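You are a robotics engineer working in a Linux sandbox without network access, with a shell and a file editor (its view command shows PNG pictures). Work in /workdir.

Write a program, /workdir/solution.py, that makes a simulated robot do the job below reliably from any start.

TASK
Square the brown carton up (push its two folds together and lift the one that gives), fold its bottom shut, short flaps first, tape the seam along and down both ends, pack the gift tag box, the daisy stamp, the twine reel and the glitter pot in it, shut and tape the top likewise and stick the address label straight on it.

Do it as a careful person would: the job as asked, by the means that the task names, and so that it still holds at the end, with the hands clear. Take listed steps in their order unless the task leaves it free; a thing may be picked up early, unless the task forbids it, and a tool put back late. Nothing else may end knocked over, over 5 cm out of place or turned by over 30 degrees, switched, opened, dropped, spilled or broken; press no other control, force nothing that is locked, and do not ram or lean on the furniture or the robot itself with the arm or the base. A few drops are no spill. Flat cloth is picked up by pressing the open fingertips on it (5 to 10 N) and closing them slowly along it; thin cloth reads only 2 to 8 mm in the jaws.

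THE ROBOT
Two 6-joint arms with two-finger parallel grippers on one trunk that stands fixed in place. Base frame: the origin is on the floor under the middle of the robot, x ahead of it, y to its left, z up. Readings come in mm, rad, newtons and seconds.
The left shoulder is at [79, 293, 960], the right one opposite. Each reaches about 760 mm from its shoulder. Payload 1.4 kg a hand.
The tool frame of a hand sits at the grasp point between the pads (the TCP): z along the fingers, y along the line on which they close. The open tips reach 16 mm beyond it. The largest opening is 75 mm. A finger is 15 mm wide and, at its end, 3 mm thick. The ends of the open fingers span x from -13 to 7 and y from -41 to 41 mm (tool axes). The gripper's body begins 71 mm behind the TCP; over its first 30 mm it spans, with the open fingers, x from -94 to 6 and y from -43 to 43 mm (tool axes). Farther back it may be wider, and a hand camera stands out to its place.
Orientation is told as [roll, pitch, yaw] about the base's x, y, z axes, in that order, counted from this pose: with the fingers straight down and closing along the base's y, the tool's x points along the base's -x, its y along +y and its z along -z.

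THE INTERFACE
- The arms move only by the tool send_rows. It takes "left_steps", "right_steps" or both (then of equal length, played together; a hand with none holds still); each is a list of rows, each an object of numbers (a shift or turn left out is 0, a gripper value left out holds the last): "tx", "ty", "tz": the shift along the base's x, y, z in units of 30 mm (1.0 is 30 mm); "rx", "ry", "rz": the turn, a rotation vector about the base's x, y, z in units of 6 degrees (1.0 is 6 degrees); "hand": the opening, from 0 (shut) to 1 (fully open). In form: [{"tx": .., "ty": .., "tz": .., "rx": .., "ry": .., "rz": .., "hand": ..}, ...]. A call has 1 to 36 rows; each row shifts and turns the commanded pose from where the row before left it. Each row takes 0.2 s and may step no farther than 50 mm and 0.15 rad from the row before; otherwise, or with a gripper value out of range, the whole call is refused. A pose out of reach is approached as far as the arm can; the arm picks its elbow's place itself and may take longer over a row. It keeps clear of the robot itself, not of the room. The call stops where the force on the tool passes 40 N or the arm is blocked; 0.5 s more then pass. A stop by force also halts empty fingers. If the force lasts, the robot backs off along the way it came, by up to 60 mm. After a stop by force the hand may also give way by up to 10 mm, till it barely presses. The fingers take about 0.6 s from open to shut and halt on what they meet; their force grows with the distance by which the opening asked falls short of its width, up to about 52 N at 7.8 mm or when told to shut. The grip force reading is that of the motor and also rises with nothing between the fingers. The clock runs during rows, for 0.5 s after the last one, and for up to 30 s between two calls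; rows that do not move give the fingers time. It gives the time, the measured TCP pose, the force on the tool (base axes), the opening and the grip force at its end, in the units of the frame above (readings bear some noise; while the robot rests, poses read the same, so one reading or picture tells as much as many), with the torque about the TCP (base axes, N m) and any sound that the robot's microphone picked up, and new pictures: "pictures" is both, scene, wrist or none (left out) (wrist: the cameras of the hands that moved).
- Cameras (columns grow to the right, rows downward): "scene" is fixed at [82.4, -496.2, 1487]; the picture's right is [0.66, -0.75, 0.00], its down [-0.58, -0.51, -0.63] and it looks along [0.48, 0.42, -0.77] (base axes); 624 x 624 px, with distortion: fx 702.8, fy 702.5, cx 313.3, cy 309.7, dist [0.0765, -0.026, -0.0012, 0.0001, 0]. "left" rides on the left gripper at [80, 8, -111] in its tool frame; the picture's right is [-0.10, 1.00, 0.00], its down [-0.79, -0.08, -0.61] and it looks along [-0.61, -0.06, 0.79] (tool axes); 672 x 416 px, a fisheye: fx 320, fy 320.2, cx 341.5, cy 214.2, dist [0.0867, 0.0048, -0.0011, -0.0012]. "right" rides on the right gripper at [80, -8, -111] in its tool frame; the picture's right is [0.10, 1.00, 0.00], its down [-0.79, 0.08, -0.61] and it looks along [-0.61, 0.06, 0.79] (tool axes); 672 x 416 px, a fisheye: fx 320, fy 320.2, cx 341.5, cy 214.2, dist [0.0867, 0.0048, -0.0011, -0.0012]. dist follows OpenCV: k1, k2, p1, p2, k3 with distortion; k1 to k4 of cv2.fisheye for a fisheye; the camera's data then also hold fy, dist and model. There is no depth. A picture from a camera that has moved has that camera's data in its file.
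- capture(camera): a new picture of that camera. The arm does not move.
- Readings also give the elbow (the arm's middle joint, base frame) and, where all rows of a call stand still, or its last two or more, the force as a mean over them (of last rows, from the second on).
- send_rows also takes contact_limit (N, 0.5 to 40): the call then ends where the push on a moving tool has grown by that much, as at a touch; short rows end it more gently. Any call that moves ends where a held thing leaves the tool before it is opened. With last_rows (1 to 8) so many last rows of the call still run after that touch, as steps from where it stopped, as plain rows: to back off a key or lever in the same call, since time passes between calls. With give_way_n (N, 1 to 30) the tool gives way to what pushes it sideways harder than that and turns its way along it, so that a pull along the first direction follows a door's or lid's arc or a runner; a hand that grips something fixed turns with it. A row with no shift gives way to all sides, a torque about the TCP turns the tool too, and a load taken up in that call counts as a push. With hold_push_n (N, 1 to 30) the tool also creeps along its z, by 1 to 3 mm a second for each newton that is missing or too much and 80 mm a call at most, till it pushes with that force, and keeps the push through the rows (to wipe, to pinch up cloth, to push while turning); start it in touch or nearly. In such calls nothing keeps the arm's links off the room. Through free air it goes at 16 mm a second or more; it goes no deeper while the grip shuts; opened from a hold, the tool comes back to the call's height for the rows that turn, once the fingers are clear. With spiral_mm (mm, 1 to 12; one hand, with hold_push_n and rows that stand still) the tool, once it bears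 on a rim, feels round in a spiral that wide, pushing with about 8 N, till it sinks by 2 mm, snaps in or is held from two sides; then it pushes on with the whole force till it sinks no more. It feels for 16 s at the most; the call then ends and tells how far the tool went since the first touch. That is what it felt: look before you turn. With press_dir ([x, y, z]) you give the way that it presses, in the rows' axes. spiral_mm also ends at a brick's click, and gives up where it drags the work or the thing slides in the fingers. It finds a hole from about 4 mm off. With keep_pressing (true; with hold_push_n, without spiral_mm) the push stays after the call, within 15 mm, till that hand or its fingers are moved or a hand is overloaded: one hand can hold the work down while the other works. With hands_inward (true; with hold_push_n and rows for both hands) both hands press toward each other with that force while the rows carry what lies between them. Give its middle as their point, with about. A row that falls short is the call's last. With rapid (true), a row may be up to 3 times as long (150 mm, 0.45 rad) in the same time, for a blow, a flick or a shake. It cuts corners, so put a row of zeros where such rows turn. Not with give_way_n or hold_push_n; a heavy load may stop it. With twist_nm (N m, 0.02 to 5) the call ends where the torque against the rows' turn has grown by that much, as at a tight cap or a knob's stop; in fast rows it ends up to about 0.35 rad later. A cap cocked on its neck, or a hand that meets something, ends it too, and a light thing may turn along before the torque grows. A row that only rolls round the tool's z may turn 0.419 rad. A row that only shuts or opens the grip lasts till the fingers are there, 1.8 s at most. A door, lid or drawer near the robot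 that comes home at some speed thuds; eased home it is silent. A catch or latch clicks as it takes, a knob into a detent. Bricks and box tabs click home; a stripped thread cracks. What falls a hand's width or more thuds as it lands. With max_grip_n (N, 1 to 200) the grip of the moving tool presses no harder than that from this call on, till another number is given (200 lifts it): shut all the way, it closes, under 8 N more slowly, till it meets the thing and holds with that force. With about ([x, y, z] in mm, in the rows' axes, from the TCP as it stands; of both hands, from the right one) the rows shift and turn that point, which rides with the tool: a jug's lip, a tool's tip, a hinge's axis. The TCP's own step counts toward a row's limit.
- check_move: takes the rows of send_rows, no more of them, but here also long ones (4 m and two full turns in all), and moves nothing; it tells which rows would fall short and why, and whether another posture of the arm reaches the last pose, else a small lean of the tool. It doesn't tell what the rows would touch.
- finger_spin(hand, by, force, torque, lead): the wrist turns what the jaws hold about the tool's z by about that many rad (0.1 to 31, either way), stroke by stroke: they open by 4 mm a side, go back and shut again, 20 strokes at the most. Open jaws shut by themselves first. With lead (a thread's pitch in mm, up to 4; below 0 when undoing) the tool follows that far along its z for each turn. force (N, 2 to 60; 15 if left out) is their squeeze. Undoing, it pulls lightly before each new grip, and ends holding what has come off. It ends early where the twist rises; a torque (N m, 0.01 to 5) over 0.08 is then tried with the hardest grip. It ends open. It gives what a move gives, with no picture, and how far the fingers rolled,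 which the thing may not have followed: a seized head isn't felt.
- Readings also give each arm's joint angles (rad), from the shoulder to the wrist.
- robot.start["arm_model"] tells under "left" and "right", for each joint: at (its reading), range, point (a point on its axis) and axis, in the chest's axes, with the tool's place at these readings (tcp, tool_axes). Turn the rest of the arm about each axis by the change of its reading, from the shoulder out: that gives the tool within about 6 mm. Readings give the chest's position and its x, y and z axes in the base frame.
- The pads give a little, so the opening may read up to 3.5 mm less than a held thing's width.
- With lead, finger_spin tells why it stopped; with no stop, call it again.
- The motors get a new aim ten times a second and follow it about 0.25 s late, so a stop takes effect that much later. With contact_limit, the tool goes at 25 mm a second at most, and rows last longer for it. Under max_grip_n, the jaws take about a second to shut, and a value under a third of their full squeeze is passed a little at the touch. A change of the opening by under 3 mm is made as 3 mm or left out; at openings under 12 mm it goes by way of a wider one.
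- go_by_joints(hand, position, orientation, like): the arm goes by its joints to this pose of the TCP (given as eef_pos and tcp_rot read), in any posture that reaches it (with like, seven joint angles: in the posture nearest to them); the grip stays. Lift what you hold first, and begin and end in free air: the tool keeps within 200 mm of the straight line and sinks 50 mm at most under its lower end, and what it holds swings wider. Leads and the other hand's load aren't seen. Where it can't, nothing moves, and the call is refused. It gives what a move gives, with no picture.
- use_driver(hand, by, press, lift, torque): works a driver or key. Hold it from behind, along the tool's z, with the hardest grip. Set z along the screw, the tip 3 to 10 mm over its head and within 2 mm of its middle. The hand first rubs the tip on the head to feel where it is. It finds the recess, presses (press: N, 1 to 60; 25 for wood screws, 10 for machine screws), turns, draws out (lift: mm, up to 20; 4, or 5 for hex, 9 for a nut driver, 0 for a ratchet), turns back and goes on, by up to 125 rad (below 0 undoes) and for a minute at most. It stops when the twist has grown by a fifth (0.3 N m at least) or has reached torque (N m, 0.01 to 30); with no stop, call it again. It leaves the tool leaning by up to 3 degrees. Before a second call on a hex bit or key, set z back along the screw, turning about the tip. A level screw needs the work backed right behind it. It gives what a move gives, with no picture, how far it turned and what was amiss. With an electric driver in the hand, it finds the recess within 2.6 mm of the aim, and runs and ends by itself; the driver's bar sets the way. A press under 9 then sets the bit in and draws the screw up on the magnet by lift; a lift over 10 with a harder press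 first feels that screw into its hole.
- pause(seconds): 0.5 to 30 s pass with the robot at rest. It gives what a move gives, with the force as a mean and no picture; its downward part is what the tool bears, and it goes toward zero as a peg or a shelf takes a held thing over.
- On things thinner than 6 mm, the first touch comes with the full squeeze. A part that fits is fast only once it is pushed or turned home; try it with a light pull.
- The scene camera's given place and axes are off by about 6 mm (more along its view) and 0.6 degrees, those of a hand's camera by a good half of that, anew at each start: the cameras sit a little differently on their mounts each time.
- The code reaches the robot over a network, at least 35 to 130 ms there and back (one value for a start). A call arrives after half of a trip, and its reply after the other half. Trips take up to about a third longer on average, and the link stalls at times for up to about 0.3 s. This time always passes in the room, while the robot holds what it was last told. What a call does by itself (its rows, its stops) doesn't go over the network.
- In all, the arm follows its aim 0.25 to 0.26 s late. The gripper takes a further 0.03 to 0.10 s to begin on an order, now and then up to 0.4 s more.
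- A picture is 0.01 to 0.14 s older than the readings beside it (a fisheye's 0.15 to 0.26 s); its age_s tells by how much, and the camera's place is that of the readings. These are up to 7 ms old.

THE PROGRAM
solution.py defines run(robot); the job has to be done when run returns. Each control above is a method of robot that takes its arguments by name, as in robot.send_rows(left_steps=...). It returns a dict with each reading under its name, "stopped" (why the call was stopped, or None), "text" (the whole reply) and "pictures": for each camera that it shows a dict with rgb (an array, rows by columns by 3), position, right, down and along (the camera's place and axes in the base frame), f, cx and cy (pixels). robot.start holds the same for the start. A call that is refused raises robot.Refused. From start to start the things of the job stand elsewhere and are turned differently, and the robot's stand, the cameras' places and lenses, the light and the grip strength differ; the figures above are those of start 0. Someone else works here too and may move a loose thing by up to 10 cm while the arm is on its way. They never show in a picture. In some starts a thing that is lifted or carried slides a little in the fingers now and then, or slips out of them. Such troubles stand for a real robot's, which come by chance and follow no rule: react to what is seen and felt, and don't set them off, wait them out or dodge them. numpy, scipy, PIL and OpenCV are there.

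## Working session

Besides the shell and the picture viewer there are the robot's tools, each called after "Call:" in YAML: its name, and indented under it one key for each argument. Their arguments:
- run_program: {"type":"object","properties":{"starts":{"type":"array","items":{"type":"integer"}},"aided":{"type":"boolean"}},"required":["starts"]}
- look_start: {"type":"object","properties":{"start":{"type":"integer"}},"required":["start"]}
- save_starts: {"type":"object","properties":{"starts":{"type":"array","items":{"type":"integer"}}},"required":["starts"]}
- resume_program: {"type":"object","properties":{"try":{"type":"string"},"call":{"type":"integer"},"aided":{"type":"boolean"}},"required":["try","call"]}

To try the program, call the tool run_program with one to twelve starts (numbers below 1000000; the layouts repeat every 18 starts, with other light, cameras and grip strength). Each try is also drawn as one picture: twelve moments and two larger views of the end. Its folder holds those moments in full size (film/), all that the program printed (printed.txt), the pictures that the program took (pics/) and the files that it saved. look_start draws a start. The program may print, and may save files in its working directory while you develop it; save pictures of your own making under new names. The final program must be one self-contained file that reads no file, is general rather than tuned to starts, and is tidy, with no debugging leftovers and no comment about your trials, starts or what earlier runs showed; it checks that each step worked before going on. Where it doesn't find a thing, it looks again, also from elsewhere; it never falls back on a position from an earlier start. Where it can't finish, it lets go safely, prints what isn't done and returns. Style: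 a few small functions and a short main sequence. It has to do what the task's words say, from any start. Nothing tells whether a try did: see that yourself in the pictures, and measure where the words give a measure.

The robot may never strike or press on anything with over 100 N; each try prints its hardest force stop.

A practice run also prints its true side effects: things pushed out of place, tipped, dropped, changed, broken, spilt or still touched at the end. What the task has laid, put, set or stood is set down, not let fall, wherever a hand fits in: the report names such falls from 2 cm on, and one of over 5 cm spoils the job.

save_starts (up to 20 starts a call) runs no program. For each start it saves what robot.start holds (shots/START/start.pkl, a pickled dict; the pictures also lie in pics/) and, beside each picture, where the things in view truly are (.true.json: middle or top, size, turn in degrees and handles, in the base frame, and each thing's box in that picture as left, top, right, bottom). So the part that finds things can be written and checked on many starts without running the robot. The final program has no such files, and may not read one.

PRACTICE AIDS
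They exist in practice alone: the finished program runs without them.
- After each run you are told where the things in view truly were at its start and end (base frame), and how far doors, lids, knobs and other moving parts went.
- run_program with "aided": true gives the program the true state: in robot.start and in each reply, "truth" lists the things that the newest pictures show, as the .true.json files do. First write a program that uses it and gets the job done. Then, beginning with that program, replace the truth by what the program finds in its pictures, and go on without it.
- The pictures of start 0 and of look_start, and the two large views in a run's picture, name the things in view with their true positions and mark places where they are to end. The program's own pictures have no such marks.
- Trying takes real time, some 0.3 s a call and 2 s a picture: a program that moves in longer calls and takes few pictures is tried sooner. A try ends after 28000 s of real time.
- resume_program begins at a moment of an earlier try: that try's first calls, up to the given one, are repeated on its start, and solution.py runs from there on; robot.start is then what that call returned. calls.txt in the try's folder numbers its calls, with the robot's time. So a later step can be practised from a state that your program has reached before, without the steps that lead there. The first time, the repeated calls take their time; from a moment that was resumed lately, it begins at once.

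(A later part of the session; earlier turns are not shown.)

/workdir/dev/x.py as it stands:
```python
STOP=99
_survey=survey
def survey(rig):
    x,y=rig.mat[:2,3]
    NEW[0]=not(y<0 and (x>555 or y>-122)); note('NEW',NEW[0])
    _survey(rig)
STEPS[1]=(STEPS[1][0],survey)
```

```bash
cd /workdir; cat src/g_gun.py src/h_pack.py src/i_label.py
```

```text
# ---------------------------------------------------------------- the tape gun

ROLLER, ROLL = vec(142, -48, 0), vec(37, 12, 0)
GUN = vec(*[[x, -16, 0, 19] for x in range(-140, -20, 25)], *[[37 + 28 * np.cos(a), 12 + 28 * np.sin(a), 0, 32] for a in np.arange(7) * 0.9],
          [100, 0, 0, 27], [120, -30, 14, 14], [120, -30, -14, 14], [142, -48, 14, 13], [142, -48, -14, 13])


def gun_grip(at, lean, slant=0):
    """The hand's pose on the handle, in the gun's frame: leaning toward the roll, with the camera behind."""
    return pose((at, -16, -6 + lean / 5.5), turn(Z, slant) @ facing(turn(Y, -lean) @ -Z, -X))


WORK_GRIP = gun_grip(-42, 0) @ pose(R=turn(Z, 180))


def gun_on_seam(y, z, degrees):
    """The gun's pose in the carton's frame, with its roller at y, z and its nose pointing at an angle from the seam."""
    nose = turn(X, degrees) @ Y
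    R = np.column_stack([nose, np.cross(nose, X), -X])
    return pose(vec(0, y, z) - R @ ROLLER, R)


def hold_gun(arm, grip):
    """Tells the arm that it holds the gun by this grip."""
    arm.load, arm.grip, arm.taken_at = "gun", grip, arm.goal
    arm.held = np.column_stack([apply(inv(grip), GUN[:, :3]), GUN[:, 3]])
    arm.weight, arm.weight_at, arm.point = 4.0, apply(inv(grip), (25, 0, 0)), apply(inv(grip), ROLLER)


def gun_room(rig, guns):
    """How far the gun in these poses stays from other things, and its weight from the table's edge."""
    bodies = (guns[..., None, :, :] @ pose(GUN[:, :3]))[..., :3, 3]
    gaps = distances(bodies, rig.fixtures(*rig.carton.blocks(), but=("table", "gun"))) - GUN[:, 3]
    return np.minimum(gaps.min(-1), (inv(rig.mat) @ guns[..., None, :, :] @ pose(vec(0, 50)[:, None] * X))[..., 0, 3].min(-1) - TABLE_EDGE - 18)


def down_to_work_grip(rig, places):
    grips = above(rig.right, places @ WORK_GRIP, 0, 12)
    return np.stack([above(rig.right, grips, 60), grips], -3)


def gun_berths(rig):
    """Places for the lying gun from which the hand can take it for work, and what each costs."""
    grid = itertools.product(range(-245, 101, 15), range(-420, -59, 20), range(-132, 133, 12))
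    places = rig.mat @ flat_pose(*vec(*grid).T, 29) @ pose(-WORK_GRIP[:3, 3] * (1, 1, 0))
    places = places[rig.right.margin(places @ WORK_GRIP) > -0.5]
    places = places[gun_room(rig, places) > 12]
    ways = down_to_work_grip(rig, places)
    marks = rate(rig.right, ways, rig.fixtures(*rig.carton.blocks(), but=["gun"]), 0.8)
    inward = (inv(rig.mat) @ places[:, None] @ pose(GUN[:, :3]))[..., 1, 3].max(1) + MAT[1] + 30
    costs = np.array([gap(rig.places["gun"], place) @ (0.04, 0.04) for place in places]) + np.maximum(inward, 0) / 10 - np.minimum(marks, 4)
    costs += 60 * np.linalg.norm(ways[:, 1, :2, 2], axis=1)
    order = np.argsort(costs + 999 * (marks < 1.5))[:min(80, (marks >= 1.5).sum())]
    if not len(order):
        raise Trouble("there is no place from which the tape gun can be taken")
    return places[order], costs[order] - costs[order[0]]


def take_gun(rig, way_to):
    """Takes the gun by its handle, on a way that depends on its place. Returns that way.
    A handle that is met aslant is held lightly at first, so that the gun can swing into line."""
    arm = rig.right
    way = reach_for(rig, arm, "gun", way_to, 0.8)
    grip = inv(rig.places["gun"]) @ way[1]
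    askew = np.cross(grip[:3, 1], Y * np.sign(grip[1, 1]))
    slant = np.degrees(np.arcsin(abs(askew[2])))
    rig.move({arm: way[1]}, speed=15, within=1.5)
    rig.grip({arm: 0}, rows=7, max_grip_n=6 if slant > 5 else 200)
    note("gun width", arm.width, slant)
    rig.expect(19 < arm.width < 26 + slant, "the fingers missed the tape gun's handle")
    rig.homes.setdefault("gun", rig.places.pop("gun"))
    hold_gun(arm, pose(grip[:3, 3], Rotation.from_rotvec(np.arcsin(askew)).as_matrix() @ grip[:3, :3]))
    return way


def swing_gun(rig, places, costs):
    """Takes the lying gun with the camera behind it, and slides it to the best of these places, or else to one on the way there."""
    arm, shares = rig.right, vec(0, 0, 0, 0.33, 0.67, 1, 1, 1)
    options = vec(*itertools.product((-70, -95, -120), (0, 15, 30, 45), [0]), *itertools.product((-138, -149), (45, 55), (0, -18, -36)))
    grips = np.array([gun_grip(at, lean, slant * (shares == 0)) @ pose(-(10 + lean) * vec(1, 0, 0, 0, 0, 0, 0, 0.7)[:, None] * Z) for at, lean, slant in options])
    places = np.concatenate([places, rig.mat @ flat_pose(-190, vec(-250, -310, -250, -310), vec(-30, -30, -10, -10), 29)])
    costs = np.r_[costs, np.full(4, 40)]

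    def way_to(start):
        guns = np.array([slide(start, place, shares) for place in places])
        paths = pose(vec(45, 0, 8, 8, 8, 8, 0, 40)[:, None] * Z) @ guns[:, None] @ grips
        tight = 5 * np.maximum(8 - gun_room(rig, guns[:, 3:6]).min(1), 0)
        return rig.choose(arm, paths.reshape(-1, 8, 4, 4), rig.carton.blocks(), 0.8, ((costs + tight)[:, None] - options @ (0.1, 0, 0.2)).ravel(), ["gun"])

    way = take_gun(rig, way_to)
    rig.go({arm: way[2:4]}, speed=10)
    rig.go({arm: way[4:-1]}, speed=10, max_grip_n=200)
    rig.move({arm: way[-2]}, speed=6, within=8)
    set_free(rig, arm, 0.8, way[-1])
    rig.rest(arm)
    seek(rig, "gun")


def plan_work_grip(rig, place):
    return best(rig.right, down_to_work_grip(rig, place[None]), rig.fixtures(*rig.carton.blocks(), but=["gun"]), 0.8)


def lift_gun(rig):
    take_gun(rig, lambda place: rig.adopt(rig.right, *plan_work_grip(rig, place)))
    rig.move({rig.right: above(rig.right, rig.right.goal, 30)}, speed=10)


def hold_seam(rig):
    """Closes both long flaps with the left hand's fingers, drawing them together toward the seam."""
    arm, carton = rig.left, rig.carton
    lean, y = vec(*itertools.product(range(10, 61, 5), (50, 75))).T
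    axes = carton.T[:3, :3] @ turn(X, -lean) @ facing(-Z, Y)
    paths = touch(apply(carton.T, y[:, None, None] * Y + (TOP + vec(72, 35, 15, 0))[:, None] * Z), Z, axes[:, None])[0]
    shut = carton.moved()
    shut.folds.update({(kind, side, 1): 90 for kind, side in PANELS})
    plan = rig.choose(arm, paths, shut.blocks() + arm_blocks(rig.right), 1, weakness(arm, paths[:, -1], 14) + y / 25)
    rig.travel(arm, plan[0], within=2)
    for T, press, opening in zip([*plan[1:], plan[-1]], (2, 5, 7, 11), (1, 0.7, 0.4, 0.3)):
        arm.opening = opening
        rig.work({arm: [(T, -press * Z)]}, most=3)
    carton.folds, rig.unsure = shut.folds, [("long", 1), ("long", -1)]


def steady(rig, stops, press):
    """Presses the left hand's fingertips on the taped top, clear of the gun's further way."""
    guns = rig.carton.T @ np.array([gun_on_seam(*stop[:3]) for stop in stops[::2]])
    things = [part for T in guns for part in blocks_of("gun", T) + arm_blocks(rig.right, T @ rig.right.grip, 0.3)]
    press_top(rig, rig.left, vec(*[(x, y, x / 9) for x in (0, 20, 40, 60) for y in (-60, -30, 0, 30, 60)]), press, things)


def roll(rig, stops, backing=0.0, press=0.0, speed=6, most=3):
    """Takes the roller through stops (y, z, the nose's angle, push along y, push along z). The left hand may back the carton and press on it."""
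    (left, right), carton = rig.arms, rig.carton
    pushes = vec(*[(0, *stop[3:]) for stop in stops]) @ carton.T[:3, :3].T
    paths = {right: list(zip(rig.choose(right, carton.T @ np.array([[gun_on_seam(*stop[:3]) for stop in stops]]) @ right.grip, [], 0.3), pushes))}
    if backing:
        paths[left] = [(left.goal, -backing * push * (1, 1, 0) - press * Z) for push in pushes]
    rig.work(paths, speed, within=4, most=most, helper=left)
    gunlog(rig)


def tape(rig):
    """Runs the gun up the right end, along the seam and down the left end, and cuts the tape there."""
    (left, right), carton = rig.arms, rig.carton
    end, top, low = HALF[1] + 12, TOP + 11, TOP - 48
    rig.travel(right, carton.T @ gun_on_seam(-end - 45, low, 268) @ right.grip, speed=25)
    hold_seam(rig)
    rig.sounds = ""
    for push in (6.5, 9):
        if not rig.heard("rip"):
            rig.move({right: carton.T @ gun_on_seam(-end - 10, low, 268) @ right.grip}, speed=10, within=2)
            roll(rig, [(-end, low, 268, 0, 0), (-end, low, 268, push, 0), (-end, TOP - 16, 264, push, 0), (-end, TOP - 14, 264, 0, 0)], 0.6, 14)
            snap(rig, "wall")
            glance(rig)
    rig.expect(rig.heard("rip"), "the tape did not take hold")
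    roll(rig, [(-end - 2, TOP + 5, 260, 0, 0), (-end + 8, top + 3, 258, 0, 0), (-99, top + 1, 256, 1, -1), (-91, top, 255, 1, -4), (-89, top, 255, 0.5, -11)], most=5)
    snap(rig, "corner")
    lift_off(rig, left)
    roll(rig, [(y, top, 243 - y / 8, 0.5, -11) for y in (-55, -10, 35, 80)], speed=10)
    snap(rig, "along")
    rig.expect(not rig.heard("snap"), "the tape has parted")
    glance(rig)
    stops = [(80, top, 233, 0, -11), (96, top, 230, 0.5, -9), (104, top, 229, 0.5, -2), (end + 3, top - 3, 228, 0.5, 0), (end + 4, TOP - 14, 226, 0, -0.5),
             (end, TOP - 16, 225, -6, 0), (end, low, 224, -6, -0.5), (end, low, 240, -5, 0), (end, low, 255, -3, 0), (end + 30, low + 10, 255, 0, 0)]
    steady(rig, stops, 25)
    roll(rig, stops[1:5])
    roll(rig, stops[5:7], 0.5, 25)
    snap(rig, "down")
    for _ in range(3):
        if not rig.heard("snap"):
            roll(rig, stops[7:9], 0.5, 25)
    roll(rig, stops[9:], 0.5, 25)
    snap(rig, "cut")
    rig.expect(rig.heard("snap"), "the tape was not cut")
    rig.unsure = []
    lift_off(rig, left)


# ---------------------------------------------------------------- the goods

# Name: width, height, whether it is round, and its place on the carton's floor.
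GOODS = {"gift tag box": (45, 28, False, (41, 26)), "daisy stamp": (36, 25, False, (-17, 34)),
         "twine reel": (44, 34, True, (-16, -35)), "glitter pot": (40, 34, True, (40, -37))}
PAD, FLOOR = vec(-3, 0, 7), -45.5


def item_grip(name, lean):
    """The hand's pose on a thing, in the thing's frame, leaning so that the camera rises."""
    R = turn(Y, lean) @ DOWN
    return pose((GOODS[name][1] - 8) * Z - R @ PAD, R)


def wide_open(name):
    return (GOODS[name][0] + 24) / 75


def plan_stowing(rig, arm, name):
    """How to lean the hand on a thing, and its way down into the carton, which is hardly longer than the hand."""
    carton, (width, _, _, (x, y)) = rig.carton, GOODS[name]
    options = vec(*itertools.product(range(5, 31, 5), (90, -90), (-10, -5, 0, 5, 10), range(-12, 21, 4), (3, 7)))
    lean, side, yaw, tilt, drop = options.T[..., None]
    shares, heights = vec(0, 0.4, 1, 1, 1), vec(160, 110, 70, 35, 0) + drop + width / 2 * np.abs(np.sin(np.radians(tilt)))
    places = pose(vec(0, y, FLOOR) + x * shares[:, None] * X + heights[..., None] * Z, turn(Y, -tilt * shares - 8 * (1 - shares)) @ turn(Z, side + yaw))
    paths = carton.T @ places @ item_grip(name, lean)
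    inside = [part for other, T in rig.packed.items() for part in blocks_of(other, carton.T @ T)]
    marks = rate(arm, paths, rig.fixtures(*carton.blocks(), *inside), (width + 4) / 75, touching=False)
    at_once = np.isin(lean[:, 0], [each for each in range(5, 31, 5) if plan_pick(rig, arm, name, rig.places[name], each)[1] > 1])
    k = np.argmax(np.where(marks > 0, marks - drop[:, 0] / 12 + at_once, marks - 9))
    note("stow", name, options[k])
    return lean[k, 0], rig.adopt(arm, 0, marks[k] + 1, paths[k])


def grips_on(name, place, lean):
    """All ways down to a grip on a thing that stands in this place."""
    grips = place @ pose(R=turn(Z, np.arange(0, 360, 15 if GOODS[name][2] else 180))) @ item_grip(name, np.reshape(lean, (-1, 1)))
    return pose(vec(50, 0)[:, None] * Z) @ grips.reshape(-1, 1, 4, 4)


def plan_pick(rig, arm, name, place, lean):
    return best(arm, grips_on(name, place, lean), rig.fixtures(*rig.carton.blocks(), but=[name]), wide_open(name))


def pick(rig, arm, name, lean):
    way = reach_for(rig, arm, name, lambda place: rig.adopt(arm, *plan_pick(rig, arm, name, place, lean)), wide_open(name))
    rig.move({arm: way[1]}, speed=12, within=1.5)
    rig.grip({arm: 0}, rows=7, max_grip_n=20)
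    note("width", name, arm.width)
    rig.expect(abs(arm.width + 1 - GOODS[name][0]) < 4, f"the fingers missed the {name}")
    arm.load, arm.grip, arm.taken_at, arm.held = name, inv(rig.places.pop(name)) @ way[1], way[1], vec([*PAD[:2], 14, 30])
    rig.move({arm: way[0]}, speed=12)


def carry(rig, arm, way):
    """Takes the thing in a hand to the start of a way, and down it."""
    rig.travel(arm, way[0], speed=30, within=2)
    for T in way[1:]:
        rig.move({arm: T}, speed=10, within=2)
    rig.expect(abs(arm.width + 1 - GOODS[arm.load][0]) < 4, f"the {arm.load} has slipped")


def pass_on(rig, arm, name, lean):
    """The hand that gets at a thing best sets it down on the mat where this one can take it with this lean."""
    leans, room = vec(-30, -15, 0, 15, 30, 45), rig.fixtures(*rig.carton.blocks(), but=[name])
    firsts = {each: vec(*[plan_pick(rig, each, name, rig.places[name], slant)[1] for slant in leans]) for each in rig.arms}
    giver = max(rig.arms, key=lambda each: firsts[each].max())
    spots = np.array([rig.mat @ flat_pose(x, y, yaw, 0) for x in range(-165, 61, 25) for y in range(-185, 191, 25) for yaw in range(0, 360, 30)])
    spots = spots[(distances(spots[:, :3, 3] + 15 * Z, rig.fixtures(*rig.carton.blocks(), but=[name, "table"])) > 55)
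                  & (np.linalg.norm(spots[:, :3, 3] - giver.base, axis=1) < 680)]
    takes = rate(arm, np.array([grips_on(name, spot, lean)[0] for spot in spots]), room, wide_open(name))
    takes = takes.reshape(-1, 2, 6).max(1).repeat(2, 0).ravel()
    lays = pose(vec(50, 2)[:, None] * Z) @ (spots @ item_grip(name, leans[:, None]))[:, :, None]
    marks = np.minimum(np.minimum(rate(giver, lays.reshape(-1, 2, 4, 4), room, wide_open(name)).reshape(len(leans), -1), takes), firsts[giver][:, None] - np.abs(leans)[:, None] / 100)
    i, j = np.unravel_index(marks.argmax(), marks.shape)
    way = rig.adopt(giver, 0, marks[i, j], lays[i, j])
    rig.rest(rig.other(giver))
    pick(rig, giver, name, leans[i])
    carry(rig, giver, way)
    set_free(rig, giver, wide_open(name), way[0])


def pack(rig, arm, name):
    lean, way = plan_stowing(rig, arm, name)
    if plan_pick(rig, arm, name, rig.places[name], lean)[1] < 0.5:
        pass_on(rig, arm, name, lean)
    rig.rest(rig.other(arm))
    pick(rig, arm, name, lean)
    carry(rig, arm, way)
    snap(rig, "down")
    arm.unload()
    rig.grip({arm: (GOODS[name][0] + 7) / 75}, max_grip_n=200)
    rig.packed[name] = pose((*GOODS[name][3], FLOOR), turn(Z, 90))
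    rig.go({arm: way[-2::-1]}, speed=12)


# ---------------------------------------------------------------- the label

LABEL, PINCHED = vec(57, 38), 13
LABEL_PLACE = pose((31, 0, TOP), turn(Z, -90))


def label_ways(frames, tips, dips):
    """Paths of the fingertips through points of a label's frames, jaws above and below it, and what each costs."""
    options = vec(*itertools.product(dips, (0, -15, 15), (1, -1)))
    axes = np.array([turn(Y, dip) @ turn(Z, yaw) @ facing(X, side * Y) for dip, yaw, side in options])
    return frames @ tip_at(tips, axes[:, None]), options[:, 0] / 6 + np.abs(options[:, 1]) / 8


def plan_label(rig):
    """The left hand's way to peel the label off its feeder, and its way to lay it on the far half of the top, far end first."""
    arm, end = rig.left, (PINCHED - LABEL[0]) * X
    things = rig.fixtures(*rig.carton.blocks(), but=["label"])
    arc = LABEL[0] * X + turn(Y, vec(50, 50, 35, 20, 10, 3, 3)) @ (end - (LABEL[0] - 2) * X) + vec([0, 0, 20], *[[0, 0, 0]] * 5, [-45, 0, 12])
    takes = label_ways(rig.places["feeder"], end + vec([-35, 0, 6], [1, 0, 6], [-5, 0, 35], [-15, 0, 90]), range(10, 56, 5))
    lays = label_ways(rig.carton.T @ LABEL_PLACE, arc, range(25, 66, 5))
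    pairs = [[best(arm, paths[k::6], things, opening, costs[k::6]) for (paths, costs), opening in ((takes, 0.45), (lays, 0.1))] for k in range(6)]
    return [rig.adopt(arm, *plan) for plan in max(pairs, key=lambda pair: pair[0][0] + pair[1][0])]


def lay_label(rig):
    left = rig.left
    rig.grip({left: 0.45})
    for _ in range(3):
        place = rig.places["label"] = rig.places["feeder"]
        take, lay = plan_label(rig)
        rig.travel(left, take[0], within=1.5)
        if not find(rig, "feeder") or within(place, rig.places["feeder"], 5, 4):
            break
    snap(rig, "label", left)
    rig.move({left: take[1]}, speed=8, within=1.5)
    rig.grip({left: 0}, rows=6)
    note("label width", left.width)
    del rig.places["label"]
    rig.go({left: take[2:]}, speed=6)
    left.held = vec([0, 0, 50, 40], [0, 0, 90, 45])
    rig.travel(left, lay[0], speed=25, within=2)
    left.unload()
    snap(rig, "over")
    rig.go({left: lay[1:-1]}, speed=6)
    press_top(rig, rig.right, vec([LABEL_PLACE[0, 3], -10, 0]), 8, arm_blocks(left))
    rig.grip({left: 0.12})
    rig.move({left: lay[-1]}, speed=5)
    for arm in rig.arms:
        lift_off(rig, arm)


def smooth_down(rig, place):
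    """Presses the fingertips on the label all over, place by place."""
    spots = vec(*[(x * (1 if y else -1), y, 0) for y in (-26, 0, 26) for x in np.linspace(48, -48, 7)])
    paths = touch(apply(place, spots), Z, STEEP[:, None])[0]
    arm, plan = rig.either({arm: best(arm, paths, rig.around(arm), 0, 8 * STEEP[:, 2, 2]) for arm in rig.arms})
    rig.grip({arm: 0})
    rig.travel(arm, pose(12 * Z) @ plan[0], within=2)
    rig.go({arm: [goal for T in plan for goal in (pose(9 * Z) @ T, pose(9 * Z) @ T, T, *[(T, -9 * Z)] * 3, T, pose(9 * Z) @ T)]}, speed=20)
    lift_off(rig, arm)
```

```bash
cd /workdir; cat src/d_mat.py src/e_find.py
```

```text
# ---------------------------------------------------------------- the cutting mat as a measuring target

MAT = vec(200, 230)
GRID = 20.0
CELLS = GRID * vec(*itertools.product(range(-2, 3), repeat=2))
MAT_COLOUR = vec(83, 130, 108)


def hsv(rgb):
    """Hue in degrees, saturation and value from 0 to 1."""
    return cv2.split(cv2.cvtColor(cv2.GaussianBlur(rgb, (3, 3), 0).astype(np.float32) / 255, cv2.COLOR_RGB2HSV))


def green(view):
    h, s, v = hsv(view.rgb)
    return ((h > 115) & (h < 178) & (s > 0.17) & (v > 0.08)).astype(np.float32)


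def balance(views):
    """The gains for red, green and blue that give the mat its usual colour in a camera's pictures."""
    return MAT_COLOUR / np.median(np.concatenate([view.rgb[green(view) > 0] for view in views] + [[MAT_COLOUR]]), axis=0)


def grid_marks(view, mat, reach):
    """Where the mat's lines show: points on them, their normals, and the pixels at which they were found."""
    nx, ny = np.round(MAT / GRID - 1, 1)
    xs, ys = GRID * np.arange(-nx, nx + 0.1), GRID * np.arange(-ny, ny + 0.1)
    points = [(x, y + GRID / 2, 0) for x in xs for y in ys[:-1]]
    normals = [X] * len(points)
    points += [(x + GRID / 2, y, 0) for x in xs[:-1] for y in ys]
    normals += [Y] * (len(points) - len(normals))
    points, normals = np.array(points), np.array(normals)
    across = np.arange(-reach - 3, reach + 3.01, 0.5)
    along = np.cross(Z, normals)[:, None, None] * np.linspace(-6, 6, 9)[:, None]
    patch = apply(mat, points[:, None, None] + normals[:, None, None] * across[:, None, None] + along)
    clear = view.sample(green(view), patch).mean((1, 2)) > 0.97
    light = np.log(view.sample(view.rgb.astype(np.float32).sum(2), patch).mean(2) + 1)
    light = cv2.GaussianBlur(light, (0, 0), 1.2, sigmaY=0.01)
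    ridge = light[:, 6:-6] - (light[:, :-12] + light[:, 12:]) / 2
    top = np.clip(ridge.argmax(1), 1, ridge.shape[1] - 2)
    a, b, c = (ridge[np.arange(len(top)), top + k] for k in (-1, 0, 1))
    offset = across[6:-6][top] + 0.25 * (a - c) / np.minimum(a - 2 * b + c, -1e-6)
    found, beside = (view.project(apply(mat, points + normals * (offset[:, None] + k))) for k in (0, GRID))
    good = clear & (b > 0.02) & (b >= a) & (b >= c) & (np.linalg.norm(found - beside, axis=1) > 7)
    return apply(mat, points[good]), normals[good] @ mat[:3, :3].T, found[good]


def line_errors(view, T, points, normals, pixels):
    """Pixel distances of found marks from the lines on which they belong."""
    at = view.project(points, T)
    tangent = unit(view.project(points + np.cross(Z, normals), T) - at + 1e-9)
    return (pixels - at)[:, 0] * tangent[:, 1] - (pixels - at)[:, 1] * tangent[:, 0]


def lock_on_grid(view, mat, reaches, scatter):
    """Moves the view's camera till the grid fits. Returns at how many marks it does, if they scatter by less than so many pixels."""
    for reach in reaches:
        marks = grid_marks(view, mat, reach)
        if len(marks[0]) < 25:
            return 0

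        def errors(six):
            return np.r_[line_errors(view, view.T @ nudge(six), *marks), six[:3] / 40, six[3:] * 10]

        fit = least_squares(errors, np.zeros(6), loss="cauchy", f_scale=reach / 6, x_scale=[1, 1, 1, 0.003, 0.003, 0.003])
        view.T = view.T @ nudge(fit.x)
    good = np.abs(fit.fun[:-6]) < 1.0
    return good.sum() if good.mean() > 0.7 and fit.fun[:-6][good].std() < scatter else 0


def find_mat(view):
    """The mat's pose, with x pointing away from the robot. Corrects the view's camera by the grid."""
    xs, ys = np.arange(0, 1100, 2.0), np.arange(-700, 800, 2.0)
    seen = view.rectify(green(view), pose((0, 0, TABLE)), xs, ys) > 0.5
    seen = cv2.morphologyEx(seen.astype(np.uint8), cv2.MORPH_OPEN, np.ones((3, 3)))
    rows, cols = np.nonzero(seen)
    if len(rows) < 3000:
        return None
    points = np.column_stack([xs[cols], ys[rows]])[::3]
    best = 0, None
    for degrees in np.arange(-70, 70, 0.5):
        R = turn(Z, degrees)[:2, :2]
        score, middle = 0, []
        for values, half in zip((points @ R).T, MAT.astype(int)):
            counts = np.bincount((values + 1500).astype(int), minlength=3000).astype(float)
            rise = np.convolve(counts, np.r_[np.ones(6), -2 * np.ones(6)], "same")
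            fall = np.convolve(counts, np.r_[-2 * np.ones(6), np.ones(6)], "same")
            both = rise[:-2 * half] + fall[2 * half:] + 0.1 * (counts.cumsum()[2 * half:] - counts.cumsum()[:-2 * half])
            score += both.max()
            middle.append(both.argmax() + half - 1500)
        if score > best[0]:
            best = score, flat_pose(*R @ middle, degrees)
    for degrees, shift in itertools.product((0, -2, 2, -4, 4), ((0, 0), (7, 0), (-7, 0), (0, 7), (0, -7))):
        view.T, mat = view.told, best[1] @ flat_pose(*shift, degrees, 0)
        if lock_on_grid(view, mat, (7, 4, 3), 0.2) > 100:
            break
    else:
        return None
    slip = view.told @ inv(view.T)
    yaw = flat_pose(0, 0, heading(slip), 0)
    moved = np.mean([apply(slip, p) - apply(yaw, p) for p in (mat[:3, 3], view.T[:3, 3])], axis=0)
    back = pose(moved * (1, 1, 0), yaw[:3, :3])
    view.T = back @ view.T
    return back @ mat


def tan(view):
    h, s, v = hsv(view.rgb)
    return ((h > 15) & (h < 55) & (s > 0.2) & (v > 0.15)).astype(np.float32)


def mat_map(view, mat):
    """The table seen from above, 2 mm a pixel: 1 on the bare mat, -1 off it, 0 where unknown."""
    span = np.arange(-500, 500, 2.0)
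    chart = view.rectify(green(view) - tan(view), mat, span, span)
    chart[np.abs(span) > MAT[1]] = -1
    chart[:, np.abs(span) > MAT[0]] = -1
    return chart


def catch_grid(view, mat, doubt):
    """Tries tilts, turns and heights of the camera till the mat's lines fall on one lattice, and shifts that onto the grid."""
    light = np.log(view.rgb.astype(np.float32).sum(2) + 1)
    ridge = cv2.GaussianBlur(light, (0, 0), 0.8) - cv2.GaussianBlur(light, (0, 0), 2.5)
    T = inv(mat) @ view.T
    rows, cols = np.nonzero((ridge > 0.012) & (cv2.erode(green(view), np.ones((11, 11))) > 0))
    if len(rows) < 300:
        return False
    rays = view.rays(np.column_stack([cols, rows])) @ mat[:3, :3]
    rays = rays[-rays[:, 2] > T[2, 3] / 520]
    rays = rays[::len(rays) // 700 + 1].astype(np.float32)
    tilts, best = np.arange(-doubt, doubt + 0.1), (-1,)
    trials = [(turn(Z, yaw), T[2, 3] + lift) for yaw in tilts[::2] for lift in range(-21, 22, 7)]
    spread = np.float32([R[:2, :2] * height * 2 * np.pi / GRID for R, height in trials])
    for R in (turn(X, a) @ turn(Y, b) for a in tilts for b in tilts):
        d = rays @ R.T.astype(np.float32)
        phase = spread @ (d[:, :2] / -d[:, 2:]).T
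        waves = np.cos(phase).sum(2) + 1j * np.sin(phase).sum(2)
        k = np.abs(waves).sum(1).argmax()
        if np.abs(waves[k]).sum() > best[0]:
            best = np.abs(waves[k]).sum(), trials[k][0] @ R, trials[k][1], np.angle(waves[k])
    _, R, height, phase = best
    place = T[:2, 3] + wrap(MAT - phase * GRID / (2 * np.pi) - T[:2, 3], GRID)
    view.T = mat @ pose((*place, height), R @ T[:3, :3])
    return True


def outline_scores(view, mat, chart):
    """How well the bare part of the mat fits the chart, for each shift of the camera by whole cells."""
    kind = (green(view) - tan(view))[2::4, 2::4]
    rows, cols = np.nonzero(kind)
    hits = apply(inv(mat), view.at_height(np.column_stack([cols, rows]) * 4 + 2, TABLE))[:, :2]
    return vec(*[ndimage.map_coordinates(chart, ((hits + shift + 500) / 2).T[::-1], order=0) @ kind[rows, cols] for shift in CELLS])


def lock_hand_view(view, mat):
    """Finds a hand camera's true pose from the mat's lines, but for a shift by whole cells. Tells whether they fit."""
    return catch_grid(view, mat, 8) and lock_on_grid(view, mat, (5, 3, 3), 0.33) > 60


# ---------------------------------------------------------------- finding things by their colours and shapes

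def box(x0, x1, y0, y1):
    return vec([x0, y0], [x1, y0], [x1, y1], [x0, y1])


def disc(radius, at=(0, 0)):
    return at + radius * turn(Z, np.arange(0, 360, 10))[:, :2, 0]


def coloured(view, hues=(0, 360), saturations=(0, 1), values=(0, 1), gaps=1):
    """The pixels of a colour, with gaps of so many pixels closed."""
    h, s, v = hsv(view.rgb)
    mask = ((h - hues[0]) % 360 <= hues[1] - hues[0]) & (s >= saturations[0]) & (s <= saturations[1]) & (v >= values[0]) & (v <= values[1])
    return cv2.morphologyEx(np.uint8(mask), cv2.MORPH_CLOSE, cv2.getStructuringElement(cv2.MORPH_ELLIPSE, (int(gaps) | 1,) * 2)) > 0


def darker(view, reach):
    """The pixels that are much darker than most within so many pixels."""
    light = view.rgb.max(2)
    return light < 0.75 * cv2.medianBlur(light, 2 * int(reach / 2) + 3)


def layers_of(name, view, scale):
    """A thing as layers from the bottom up, each (the pixels of its colour if it has one, bottom, top, outline). Scale is in pixels a mm."""
    if name == "gun":
        blue, orange = coloured(view, (195, 290), (0.1, 1), (0.12, 1)), coloured(view, (12, 45), (0.55, 1), (0.25, 1))
        return [(blue, 14, 14, box(-153, -20, -28, -4)), (orange, -24, 24, disc(54, (37, 12))), (blue, 27, 27, disc(37, (37, 12)))]
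    if name == "feeder":
        return [(coloured(view, saturations=(0, 0.5), values=(0, 0.4)), -70, -5, box(-30, 82, -55, 55)), *layers_of("label", view, scale)]
    if name == "label":
        return [(coloured(view, saturations=(0, 0.2), values=(0.55, 1), gaps=12 * scale), 0, 0, box(-57, 57, -38, 38))]
    if name == "tray":
        return [(tan(view) + green(view) == 0, 6, 6, box(-90, 90, -90, 90))]
    if name == "gift tag box":
        return [(coloured(view, (165, 200), (0.22, 1), (0.12, 1), 16 * scale), 0, 28, box(-35, 35, -22.5, 22.5))]
    if name == "daisy stamp":
        return [(coloured(view, (15, 55), (0.2, 0.7), (0.36, 1)), 4, 25, box(-25, 25, -18, 18)), (coloured(view, (-60, 90), values=(0, 0.38)), 25, 25, disc(12))]
    if name == "twine reel":
        return [(coloured(view, (-25, 14), (0.45, 1), (0.1, 1)), 2, 32, disc(18.5)), (None, 33, 34, disc(22)), (darker(view, 20 * scale), 34, 34, disc(4.8))]
    return [(coloured(view, (30, 60), (0.62, 1), (0.2, 1)), 0, 23, disc(19)), (coloured(view, (0, 360), (0, 0.25), (0, 0.4), 9 * scale), 23, 34, disc(20))]


def stamps_of(parts, size, rim):
    """Patterns for layers, each given as polygons and hiding those after it: positive inside it, negative on a rim around it."""
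    ring, drawn, stamps = cv2.getStructuringElement(cv2.MORPH_ELLIPSE, (2 * rim + 1,) * 2), np.zeros((size, size), np.uint8), []
    for polygons in parts:
        above = drawn.copy()
        for polygon in polygons:
            cv2.fillPoly(drawn, [np.int32(16 * polygon)], 1, shift=4)
        shape = np.float32(drawn - above)
        inner, outer = shape - 0.7 * cv2.erode(shape, ring), cv2.dilate(shape, ring) - shape
        stamps.append((inner / (inner.sum() + 1) - outer / (outer.sum() + 1)) * np.sqrt(inner.sum()))
    return stamps


def match(view, name, guess, reach, angles, step, rim=8):
    """The pose near a guess in which a thing fits a picture best, and how well it fits where it is not hidden: 1 is perfect."""
    eye = apply(inv(guess), view.T[:3, 3])
    layers = layers_of(name, view, view.focal[0] / np.linalg.norm(eye))[::-1]
    level = layers[0][2]
    slices = [[eye[:2] + (outline @ turn(Z, angle)[:2, :2].T - eye[:2]) * ((eye[2] - level) / (eye[2] - np.linspace(bottom, top, 12)))[:, None, None]
               for _, bottom, top, outline in layers] for angle in angles]
    size = int((max(np.abs(part).max() for parts in slices for part in parts) + rim) / step) + 1
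    span = step * np.arange(-size - int(reach / step), size + int(reach / step) + 1)
    telling = [k for k, layer in enumerate(layers) if layer[0] is not None]
    charts = np.array([view.rectify((2 * layers[k][0].astype(np.float32) - 1) * view.clear, guess @ pose(level * Z), span, span) for k in telling])
    stamps = np.array([stamps_of([part / step + size for part in parts], 2 * size + 1, int(rim / step)) for parts in slices])[:, telling]
    scores = np.array([sum(cv2.matchTemplate(*pair, cv2.TM_CCORR) for pair in zip(charts, each)) / np.abs(each).sum() for each in stamps])
    scores -= np.abs(angles)[:, None, None] / 3000
    top = np.unravel_index(scores.argmax(), scores.shape)
    nearby = tuple(slice(max(i - 3, 0), i + 4) for i in top)
    k, row, column = np.array(ndimage.center_of_mass(np.maximum(scores[nearby] - scores[top] + 0.02, 0))) + [part.start for part in nearby]
    products = stamps[top[0]] * charts[:, top[1]:top[1] + 2 * size + 1, top[2]:top[2] + 2 * size + 1]
    shown = np.abs(products[-1]).sum() >= 0.25 * np.abs(stamps[top[0], -1]).sum()
    place = guess @ flat_pose(span[size] + step * column, span[size] + step * row, np.interp(k, range(len(angles)), angles), 0)
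    return place, shown * products.sum() / max(np.abs(products).sum(), 0.6 * np.abs(stamps[top[0]]).sum())


def spot(view, name, guess, reach=150):
    """Searches a picture for a thing, first widely and then finely. If it fits badly, the picture is tried lighter and darker."""
    widest, fits = {"twine reel": 0, "glitter pot": 0, "gift tag box": 90, "daisy stamp": 90}.get(name, 40), []
    for gain in (1, 1.55, 0.75):
        shown = copy.copy(view)
        shown.tint(gain)
        place, _ = match(shown, name, guess, reach, np.arange(-widest, widest + 1, 5), 2)
        fits.append(match(shown, "label" if name == "feeder" else name, place, 8, np.arange(-6, 7) if widest else [0], 0.8))
        if fits[-1][1] > 0.62:
            break
    return max(fits, key=lambda fit: fit[1])


def find_leaflet(view, mat):
    """The frame of the leaning leaflet, at its lower edge."""
    xs, ys = np.arange(90, 300, 2.0), np.arange(-120, 160, 5.0)
    white = view.rectify(coloured(view, saturations=(0, 0.22), values=(0.4, 1)).astype(np.float32), mat, xs, ys)
    edge = xs[np.argmax(cv2.blur(white, (5, 1)) > 0.7, axis=1)] - 3
    slope, place = stats.siegelslopes(edge, ys)
    return mat @ flat_pose(place, 0, -np.degrees(np.arctan(slope)), 0) @ pose(-10 * X, turn(Y, 42))


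def find(rig, name, arm=None, reach=150):
    """Looks for a thing near where it was thought to be, with the scene camera or a hand's. Tells whether it was seen."""
    if rig.robot is None:
        return True
    view = rig.look(arm)
    place, score = spot(view, name, rig.places[name], reach)
    noted(rig, name, view, place, score)
    seen = score > (0.38 if within(place, rig.places[name], 22, 10) else 0.48)
    if seen:
        rig.places[name] = place
    return seen


def reach_for(rig, arm, name, way_to, opening):
    """Brings the open hand over a thing, looks from there and follows it if it has been moved. Returns the way down to it."""
    rig.grip({arm: opening})
    for again in range(4):
        place = rig.places[name]
        way = way_to(place)
        rig.travel(arm, way[0], within=2)
        high = apply(way[0], (80, 0, -111))[2] > TABLE + 120
        if not (high and find(rig, name, arm, 110) or find(rig, name) or again):
            rig.rest(arm)
            seek(rig, name)
        elif within(place, rig.places[name], 10, 8):
            return rig.places[name] @ inv(place) @ way
    raise Trouble(f"the {name} does not stay in one place")


def set_free(rig, arm, opening, away):
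    """Opens the hand on a thing that it has set down, notes its place and draws back."""
    name, place = arm.load, arm.goal @ inv(arm.grip)
    arm.unload()
    rig.go({arm: [arm.goal]})
    rig.grip({arm: opening}, max_grip_n=200)
    rig.move({arm: away}, speed=15, within=6)
    rig.places[name] = flat_pose(*place[:2, 3], heading(place), TABLE + (29 if name == "gun" else 2))


def put_back(rig, arm):
    """Sets the thing in a hand down where it was taken."""
    rig.travel(arm, above(arm, arm.taken_at, 30), speed=25)
    rig.move({arm: arm.taken_at}, speed=6)
    set_free(rig, arm, min(arm.width / 75 + 0.35, 1), above(arm, arm.taken_at, 50))
```

```bash
cd /workdir; echo "STOP=99" > dev/x.py; grep -h CHECKP runs/102_start36/log.txt; wc -l runs/102_start36/trace.txt; grep -c capture runs/102_start36/trace.txt; grep "STOPPED\|TROUBLE" runs/102_start{41,49,50}/log.txt | cut -c1-220
```

```text
[0] CHECKPOINT 0 t 0 real 0 cpu 1
[59] CHECKPOINT 1 t 94.7 real 153 cpu 17
[69] CHECKPOINT 2 t 101.6 real 175 cpu 20
[112] CHECKPOINT 3 t 220.6 real 416 cpu 56
[127] CHECKPOINT 4 t 265.8 real 492 cpu 68
[144] CHECKPOINT 5 t 317.0 real 577 cpu 79
[241] CHECKPOINT 6 t 520.5 real 895 cpu 101
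[308] CHECKPOINT 7 t 642.3 real 1043 cpu 118
[400] CHECKPOINT 8 t 798.4 real 1289 cpu 130
[449] CHECKPOINT 9 t 887.3 real 1396 cpu 142
[675] CHECKPOINT 10 t 1344.6 real 1851 cpu 196
[759] CHECKPOINT 11 t 1502.0 real 2062 cpu 215
[801] CHECKPOINT 12 t 1582.5 real 2152 cpu 230
[897] CHECKPOINT 13 t 1741.5 real 2355 cpu 239
[947] CHECKPOINT 14 t 1900.0 real 2527 cpu 245
[968] CHECKPOINT 15 t 1936.9 real 2565 cpu 250
968 runs/102_start36/trace.txt
139
runs/102_start41/log.txt:[44] STOPPED short [array([43.1, 19. ])] calibrate
runs/102_start41/log.txt:[50] STOPPED short [array([58.4, 11.9])] calibrate
runs/102_start41/log.txt:[121] TROUBLE a hand has lost its work persist/erect/lay_out/drag_flat/work/expect
runs/102_start41/log.txt:[333] STOPPED stopped in row 5 (right hand): the arm was blocked; the commanded pose is now the measured one fold_shorts/fold_both_shorts/fold_down/work
runs/102_start41/log.txt:[335] STOPPED stopped in row 2 (right hand): the arm was blocked; the commanded pose is now the measured one fold_shorts/fold_both_shorts/fold_down/work
runs/102_start41/log.txt:[335] TROUBLE a hand was stopped at work: stopped in row 2 (right hand): the arm was blocked; the commanded pose is now the measured one persist/fold_shorts/fold_both_shorts/fold_down/work/expect
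runs/102_start41/log.txt:[378] STOPPED stopped in row 2 (right hand): the arm was blocked; the commanded pose is now the measured one fold_shorts/fold_both_shorts/fold_down/work
runs/102_start41/log.txt:[380] STOPPED stopped in row 1 (right hand): the arm was blocked; the commanded pose is now the measured one fold_shorts/fold_both_shorts/fold_down/work
runs/102_start41/log.txt:[380] TROUBLE a hand was stopped at work: stopped in row 1 (right hand): the arm was blocked; the commanded pose is now the measured one persist/fold_shorts/fold_both_shorts/fold_down/work/expect
runs/102_start41/log.txt:[410] TROUBLE the right hand cannot get at its work persist/fold_shorts/fold_both_shorts/fold_down/sweep/adopt
runs/102_start41/log.txt:[462] TROUBLE a hand has lost its work persist/fold_shorts/fold_both_shorts/fold_down/work/expect
runs/102_start49/log.txt:[44] STOPPED short [array([33.7, 17.7])] calibrate
runs/102_start49/log.txt:[228] TROUBLE a hand has lost its work persist/fold_shorts/fold_both_shorts/fold_down/work/expect
runs/102_start49/log.txt:[230] STOPPED stopped in row 2 (left hand): the force on the tool passed its limit at 40 N (the readings are from after the stop); the commanded pose is now the measured one withdraw/grip
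runs/102_start49/log.txt:[333] STOPPED stopped in row 6 (right hand): the held thing left the tool; the commanded pose is now the measured one fold_longs/ready_gun/swing_gun
runs/102_start49/log.txt:[333] TROUBLE a hand was stopped: stopped in row 6 (right hand): the held thing left the tool; the commanded pose is now the measured one persist/fold_longs/ready_gun/swing_gun/go/expect
runs/102_start49/log.txt:[367] STOPPED stopped in row 5 (right hand): the held thing left the tool; the commanded pose is now the measured one fold_longs/ready_gun/swing_gun
runs/102_start49/log.txt:[367] TROUBLE a hand was stopped: stopped in row 5 (right hand): the held thing left the tool; the commanded pose is now the measured one persist/fold_longs/ready_gun/swing_gun/go/expect
runs/102_start49/log.txt:[376] TROUBLE there is no place where the hands can do the work persist/fold_longs/rehearsed/rehearsed
runs/102_start49/log.txt:[384] TROUBLE there is no place where the hands can do the work persist/fold_longs/rehearsed/rehearsed
runs/102_start50/log.txt:[44] STOPPED short [array([77.6, 29.1])] calibrate
runs/102_start50/log.txt:[50] STOPPED short [array([29.4,  5.8])] calibrate
runs/102_start50/log.txt:[53] STOPPED short [array([217.5,  50.2])] calibrate
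runs/102_start50/log.txt:[58] TROUBLE the right arm could not be measured against the mat persist/calibrate/expect
runs/102_start50/log.txt:[105] STOPPED short [array([30.6, 12.7])] calibrate
runs/102_start50/log.txt:[114] STOPPED short [array([224.9,  47.3])] calibrate
runs/102_start50/log.txt:[117] STOPPED short [array([324.6,  55.3])] calibrate
runs/102_start50/log.txt:[119] TROUBLE the right arm could not be measured against the mat persist/calibrate/expect
runs/102_start50/log.txt:[167] STOPPED short [array([15.3,  6.4])] calibrate
runs/102_start50/log.txt:[173] STOPPED short [array([29.5,  6.1])] calibrate
runs/102_start50/log.txt:[176] STOPPED stopped in row 3 (right hand): the arm was blocked; the commanded pose is now the measured one calibrate
runs/102_start50/log.txt:[213] TROUBLE a hand has lost its work persist/erect/lay_out/drag_flat/work/expect
runs/102_start50/log.txt:[395] TROUBLE a hand has lost its work persist/fold_shorts/fold_both_shorts/fold_down/work/expect
runs/102_start50/log.txt:[397] STOPPED stopped in row 2 (left hand): the force on the tool passed its limit at 40 N (the readings are from after the stop); the commanded pose is now the measured one withdraw/grip
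runs/102_start50/log.txt:[440] TROUBLE a hand has lost its work persist/fold_shorts/fold_both_shorts/fold_down/work/expect
```

```bash
cd /workdir/dev; cat d1.py; cat ck.py; cat bg.sh; cat t103.py; cat sheet.py | head -40
```

```text
from dry import *
def job(rig,s):
    first,last=int(os.environ.get('FROM',2)),int(os.environ.get('TO',99))
    if first>2: vars(rig).update(pickle.load(open(f'/tmp/dry_{s}_{first}.pkl','rb')))
    for k,(words,fn) in enumerate(STEPS):
        if first<=k<=last:
            pickle.dump(vars(rig),open(f'/tmp/dry_{s}_{k}.pkl','wb'))
            LOG.append(f'|{k}{fn.__name__}');t=time.time()
            if VERB[0]: print('  ',words)
            fn(rig)
            LOG.append(fmt(inv(rig.mat)@rig.places['gun'] if 'gun' in fn.__name__ else rig.carton.T)*(k in(4,6,7,9,10,11,12))+('t%.0f'%(time.time()-t))*(time.time()-t>20))
    pickle.dump(vars(rig),open(f'/tmp/dry_{s}_{last+1}.pkl','wb'))
main(job)
from dry import *
def from_ck(run,k):
    n,real=pickle.load(open(rundir(run)+f'/ck_{k}.pkl','rb'))
    rig=Dry.__new__(Dry);vars(rig).update(vars(real));rig.robot=None;rig.top=True;rig.worst=99
    return rig
if __name__=='__main__':
    rig=from_ck(sys.argv[1],sys.argv[2]);VERB[0]=len(sys.argv)>4
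    print('carton',fmt(rig.carton.T),'gun',fmt(rig.places['gun']),'leaflet',fmt(inv(rig.mat)@rig.places['leaflet']))
    try:
        for words,f in STEPS[int(sys.argv[2]):int(sys.argv[3])+1]: LOG.append('|'+f.__name__);f(rig)
    except Trouble as e: print(e)
    print(' '.join(LOG))
#!/bin/bash
# bg.sh out layouts... : dry runs one after another
out=$1; shift; : > $out
for s in "$@"; do FROM=${FROM:-2} OMP_NUM_THREADS=1 nice -n 15 python3 d1.py $s >> $out 2>&1; done
from dry import *
np.set_printoptions(precision=1)
for d in sorted(glob.glob('../runs/10[0-2]_*')):
    if not os.path.exists(d+'/ck_1.pkl'): continue
    r0=pickle.load(open(d+'/ck_0.pkl','rb'))[1];r=pickle.load(open(d+'/ck_1.pkl','rb'))[1]
    out=[]
    for P in ('start',(350,-150,950),(400,-200,850),(450,-100,800)):
        e=[]
        for a0,a in zip(r0.arms,r.arms):
            T=a0.reading if P=='start' else pose(vec(*P)*(1,a.sign,1),DOWN)
            e.append((a.true(T)-T)[:3,3])
        out.append(e[1]-e[0])
    s=int(d.split('start')[1])
    print(d[8:],s%18,r0.left.reading[:3,3].round(),r0.right.reading[:3,3].round(),*out,e[0])
from common import *
# sheet.py RUN pattern [crop] [size] [cols]
d=rundir(sys.argv[1]);pats=sys.argv[2].split(',')
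fs=[]
for f in sorted(glob.glob(d+'/v_*.pkl')):
    n=int(os.path.basename(f)[2:6])
    for p in pats:
        if (('-' in p and int(p.split('-')[0])<=n<=int(p.split('-')[1])) if '-' in p else (n==int(p) if p.isdigit() else p in os.path.basename(f))): fs.append(f);break
crop=[int(x) for x in sys.argv[3].split(',')] if len(sys.argv)>3 else [60,60,560,560]
size=int(sys.argv[4]) if len(sys.argv)>4 else 380
cols=int(sys.argv[5]) if len(sys.argv)>5 else 4
g=load();ims=[]
for f in fs[:24]:
    v=loadview(g,f);im=v.rgb.copy()
    if os.environ.get('DRAW') and (v.info.get('seen') or v.info['carton']):
        c=v.info.get('seen') or v.info['carton'];b=c.blocks();o,p,_,_=g['outline'](v,b)
        for px in v.project(g['on_blocks'](b,o,p)): cv2.circle(im,tuple(map(int,px)),1,(0,255,255),-1)
    if im.shape[0]==624: im=im[crop[1]:crop[3],crop[0]:crop[2]]
    im=cv2.resize(im,(size,int(size*im.shape[0]/im.shape[1])),interpolation=cv2.INTER_AREA if size<im.shape[1] else cv2.INTER_CUBIC)
    cv2.putText(im,os.path.basename(f)[2:-4],(3,14),0,.5,(255,255,0),1);ims.append(im)
save('a',grid(ims,min(cols,len(ims))));print(d,len(fs))
```

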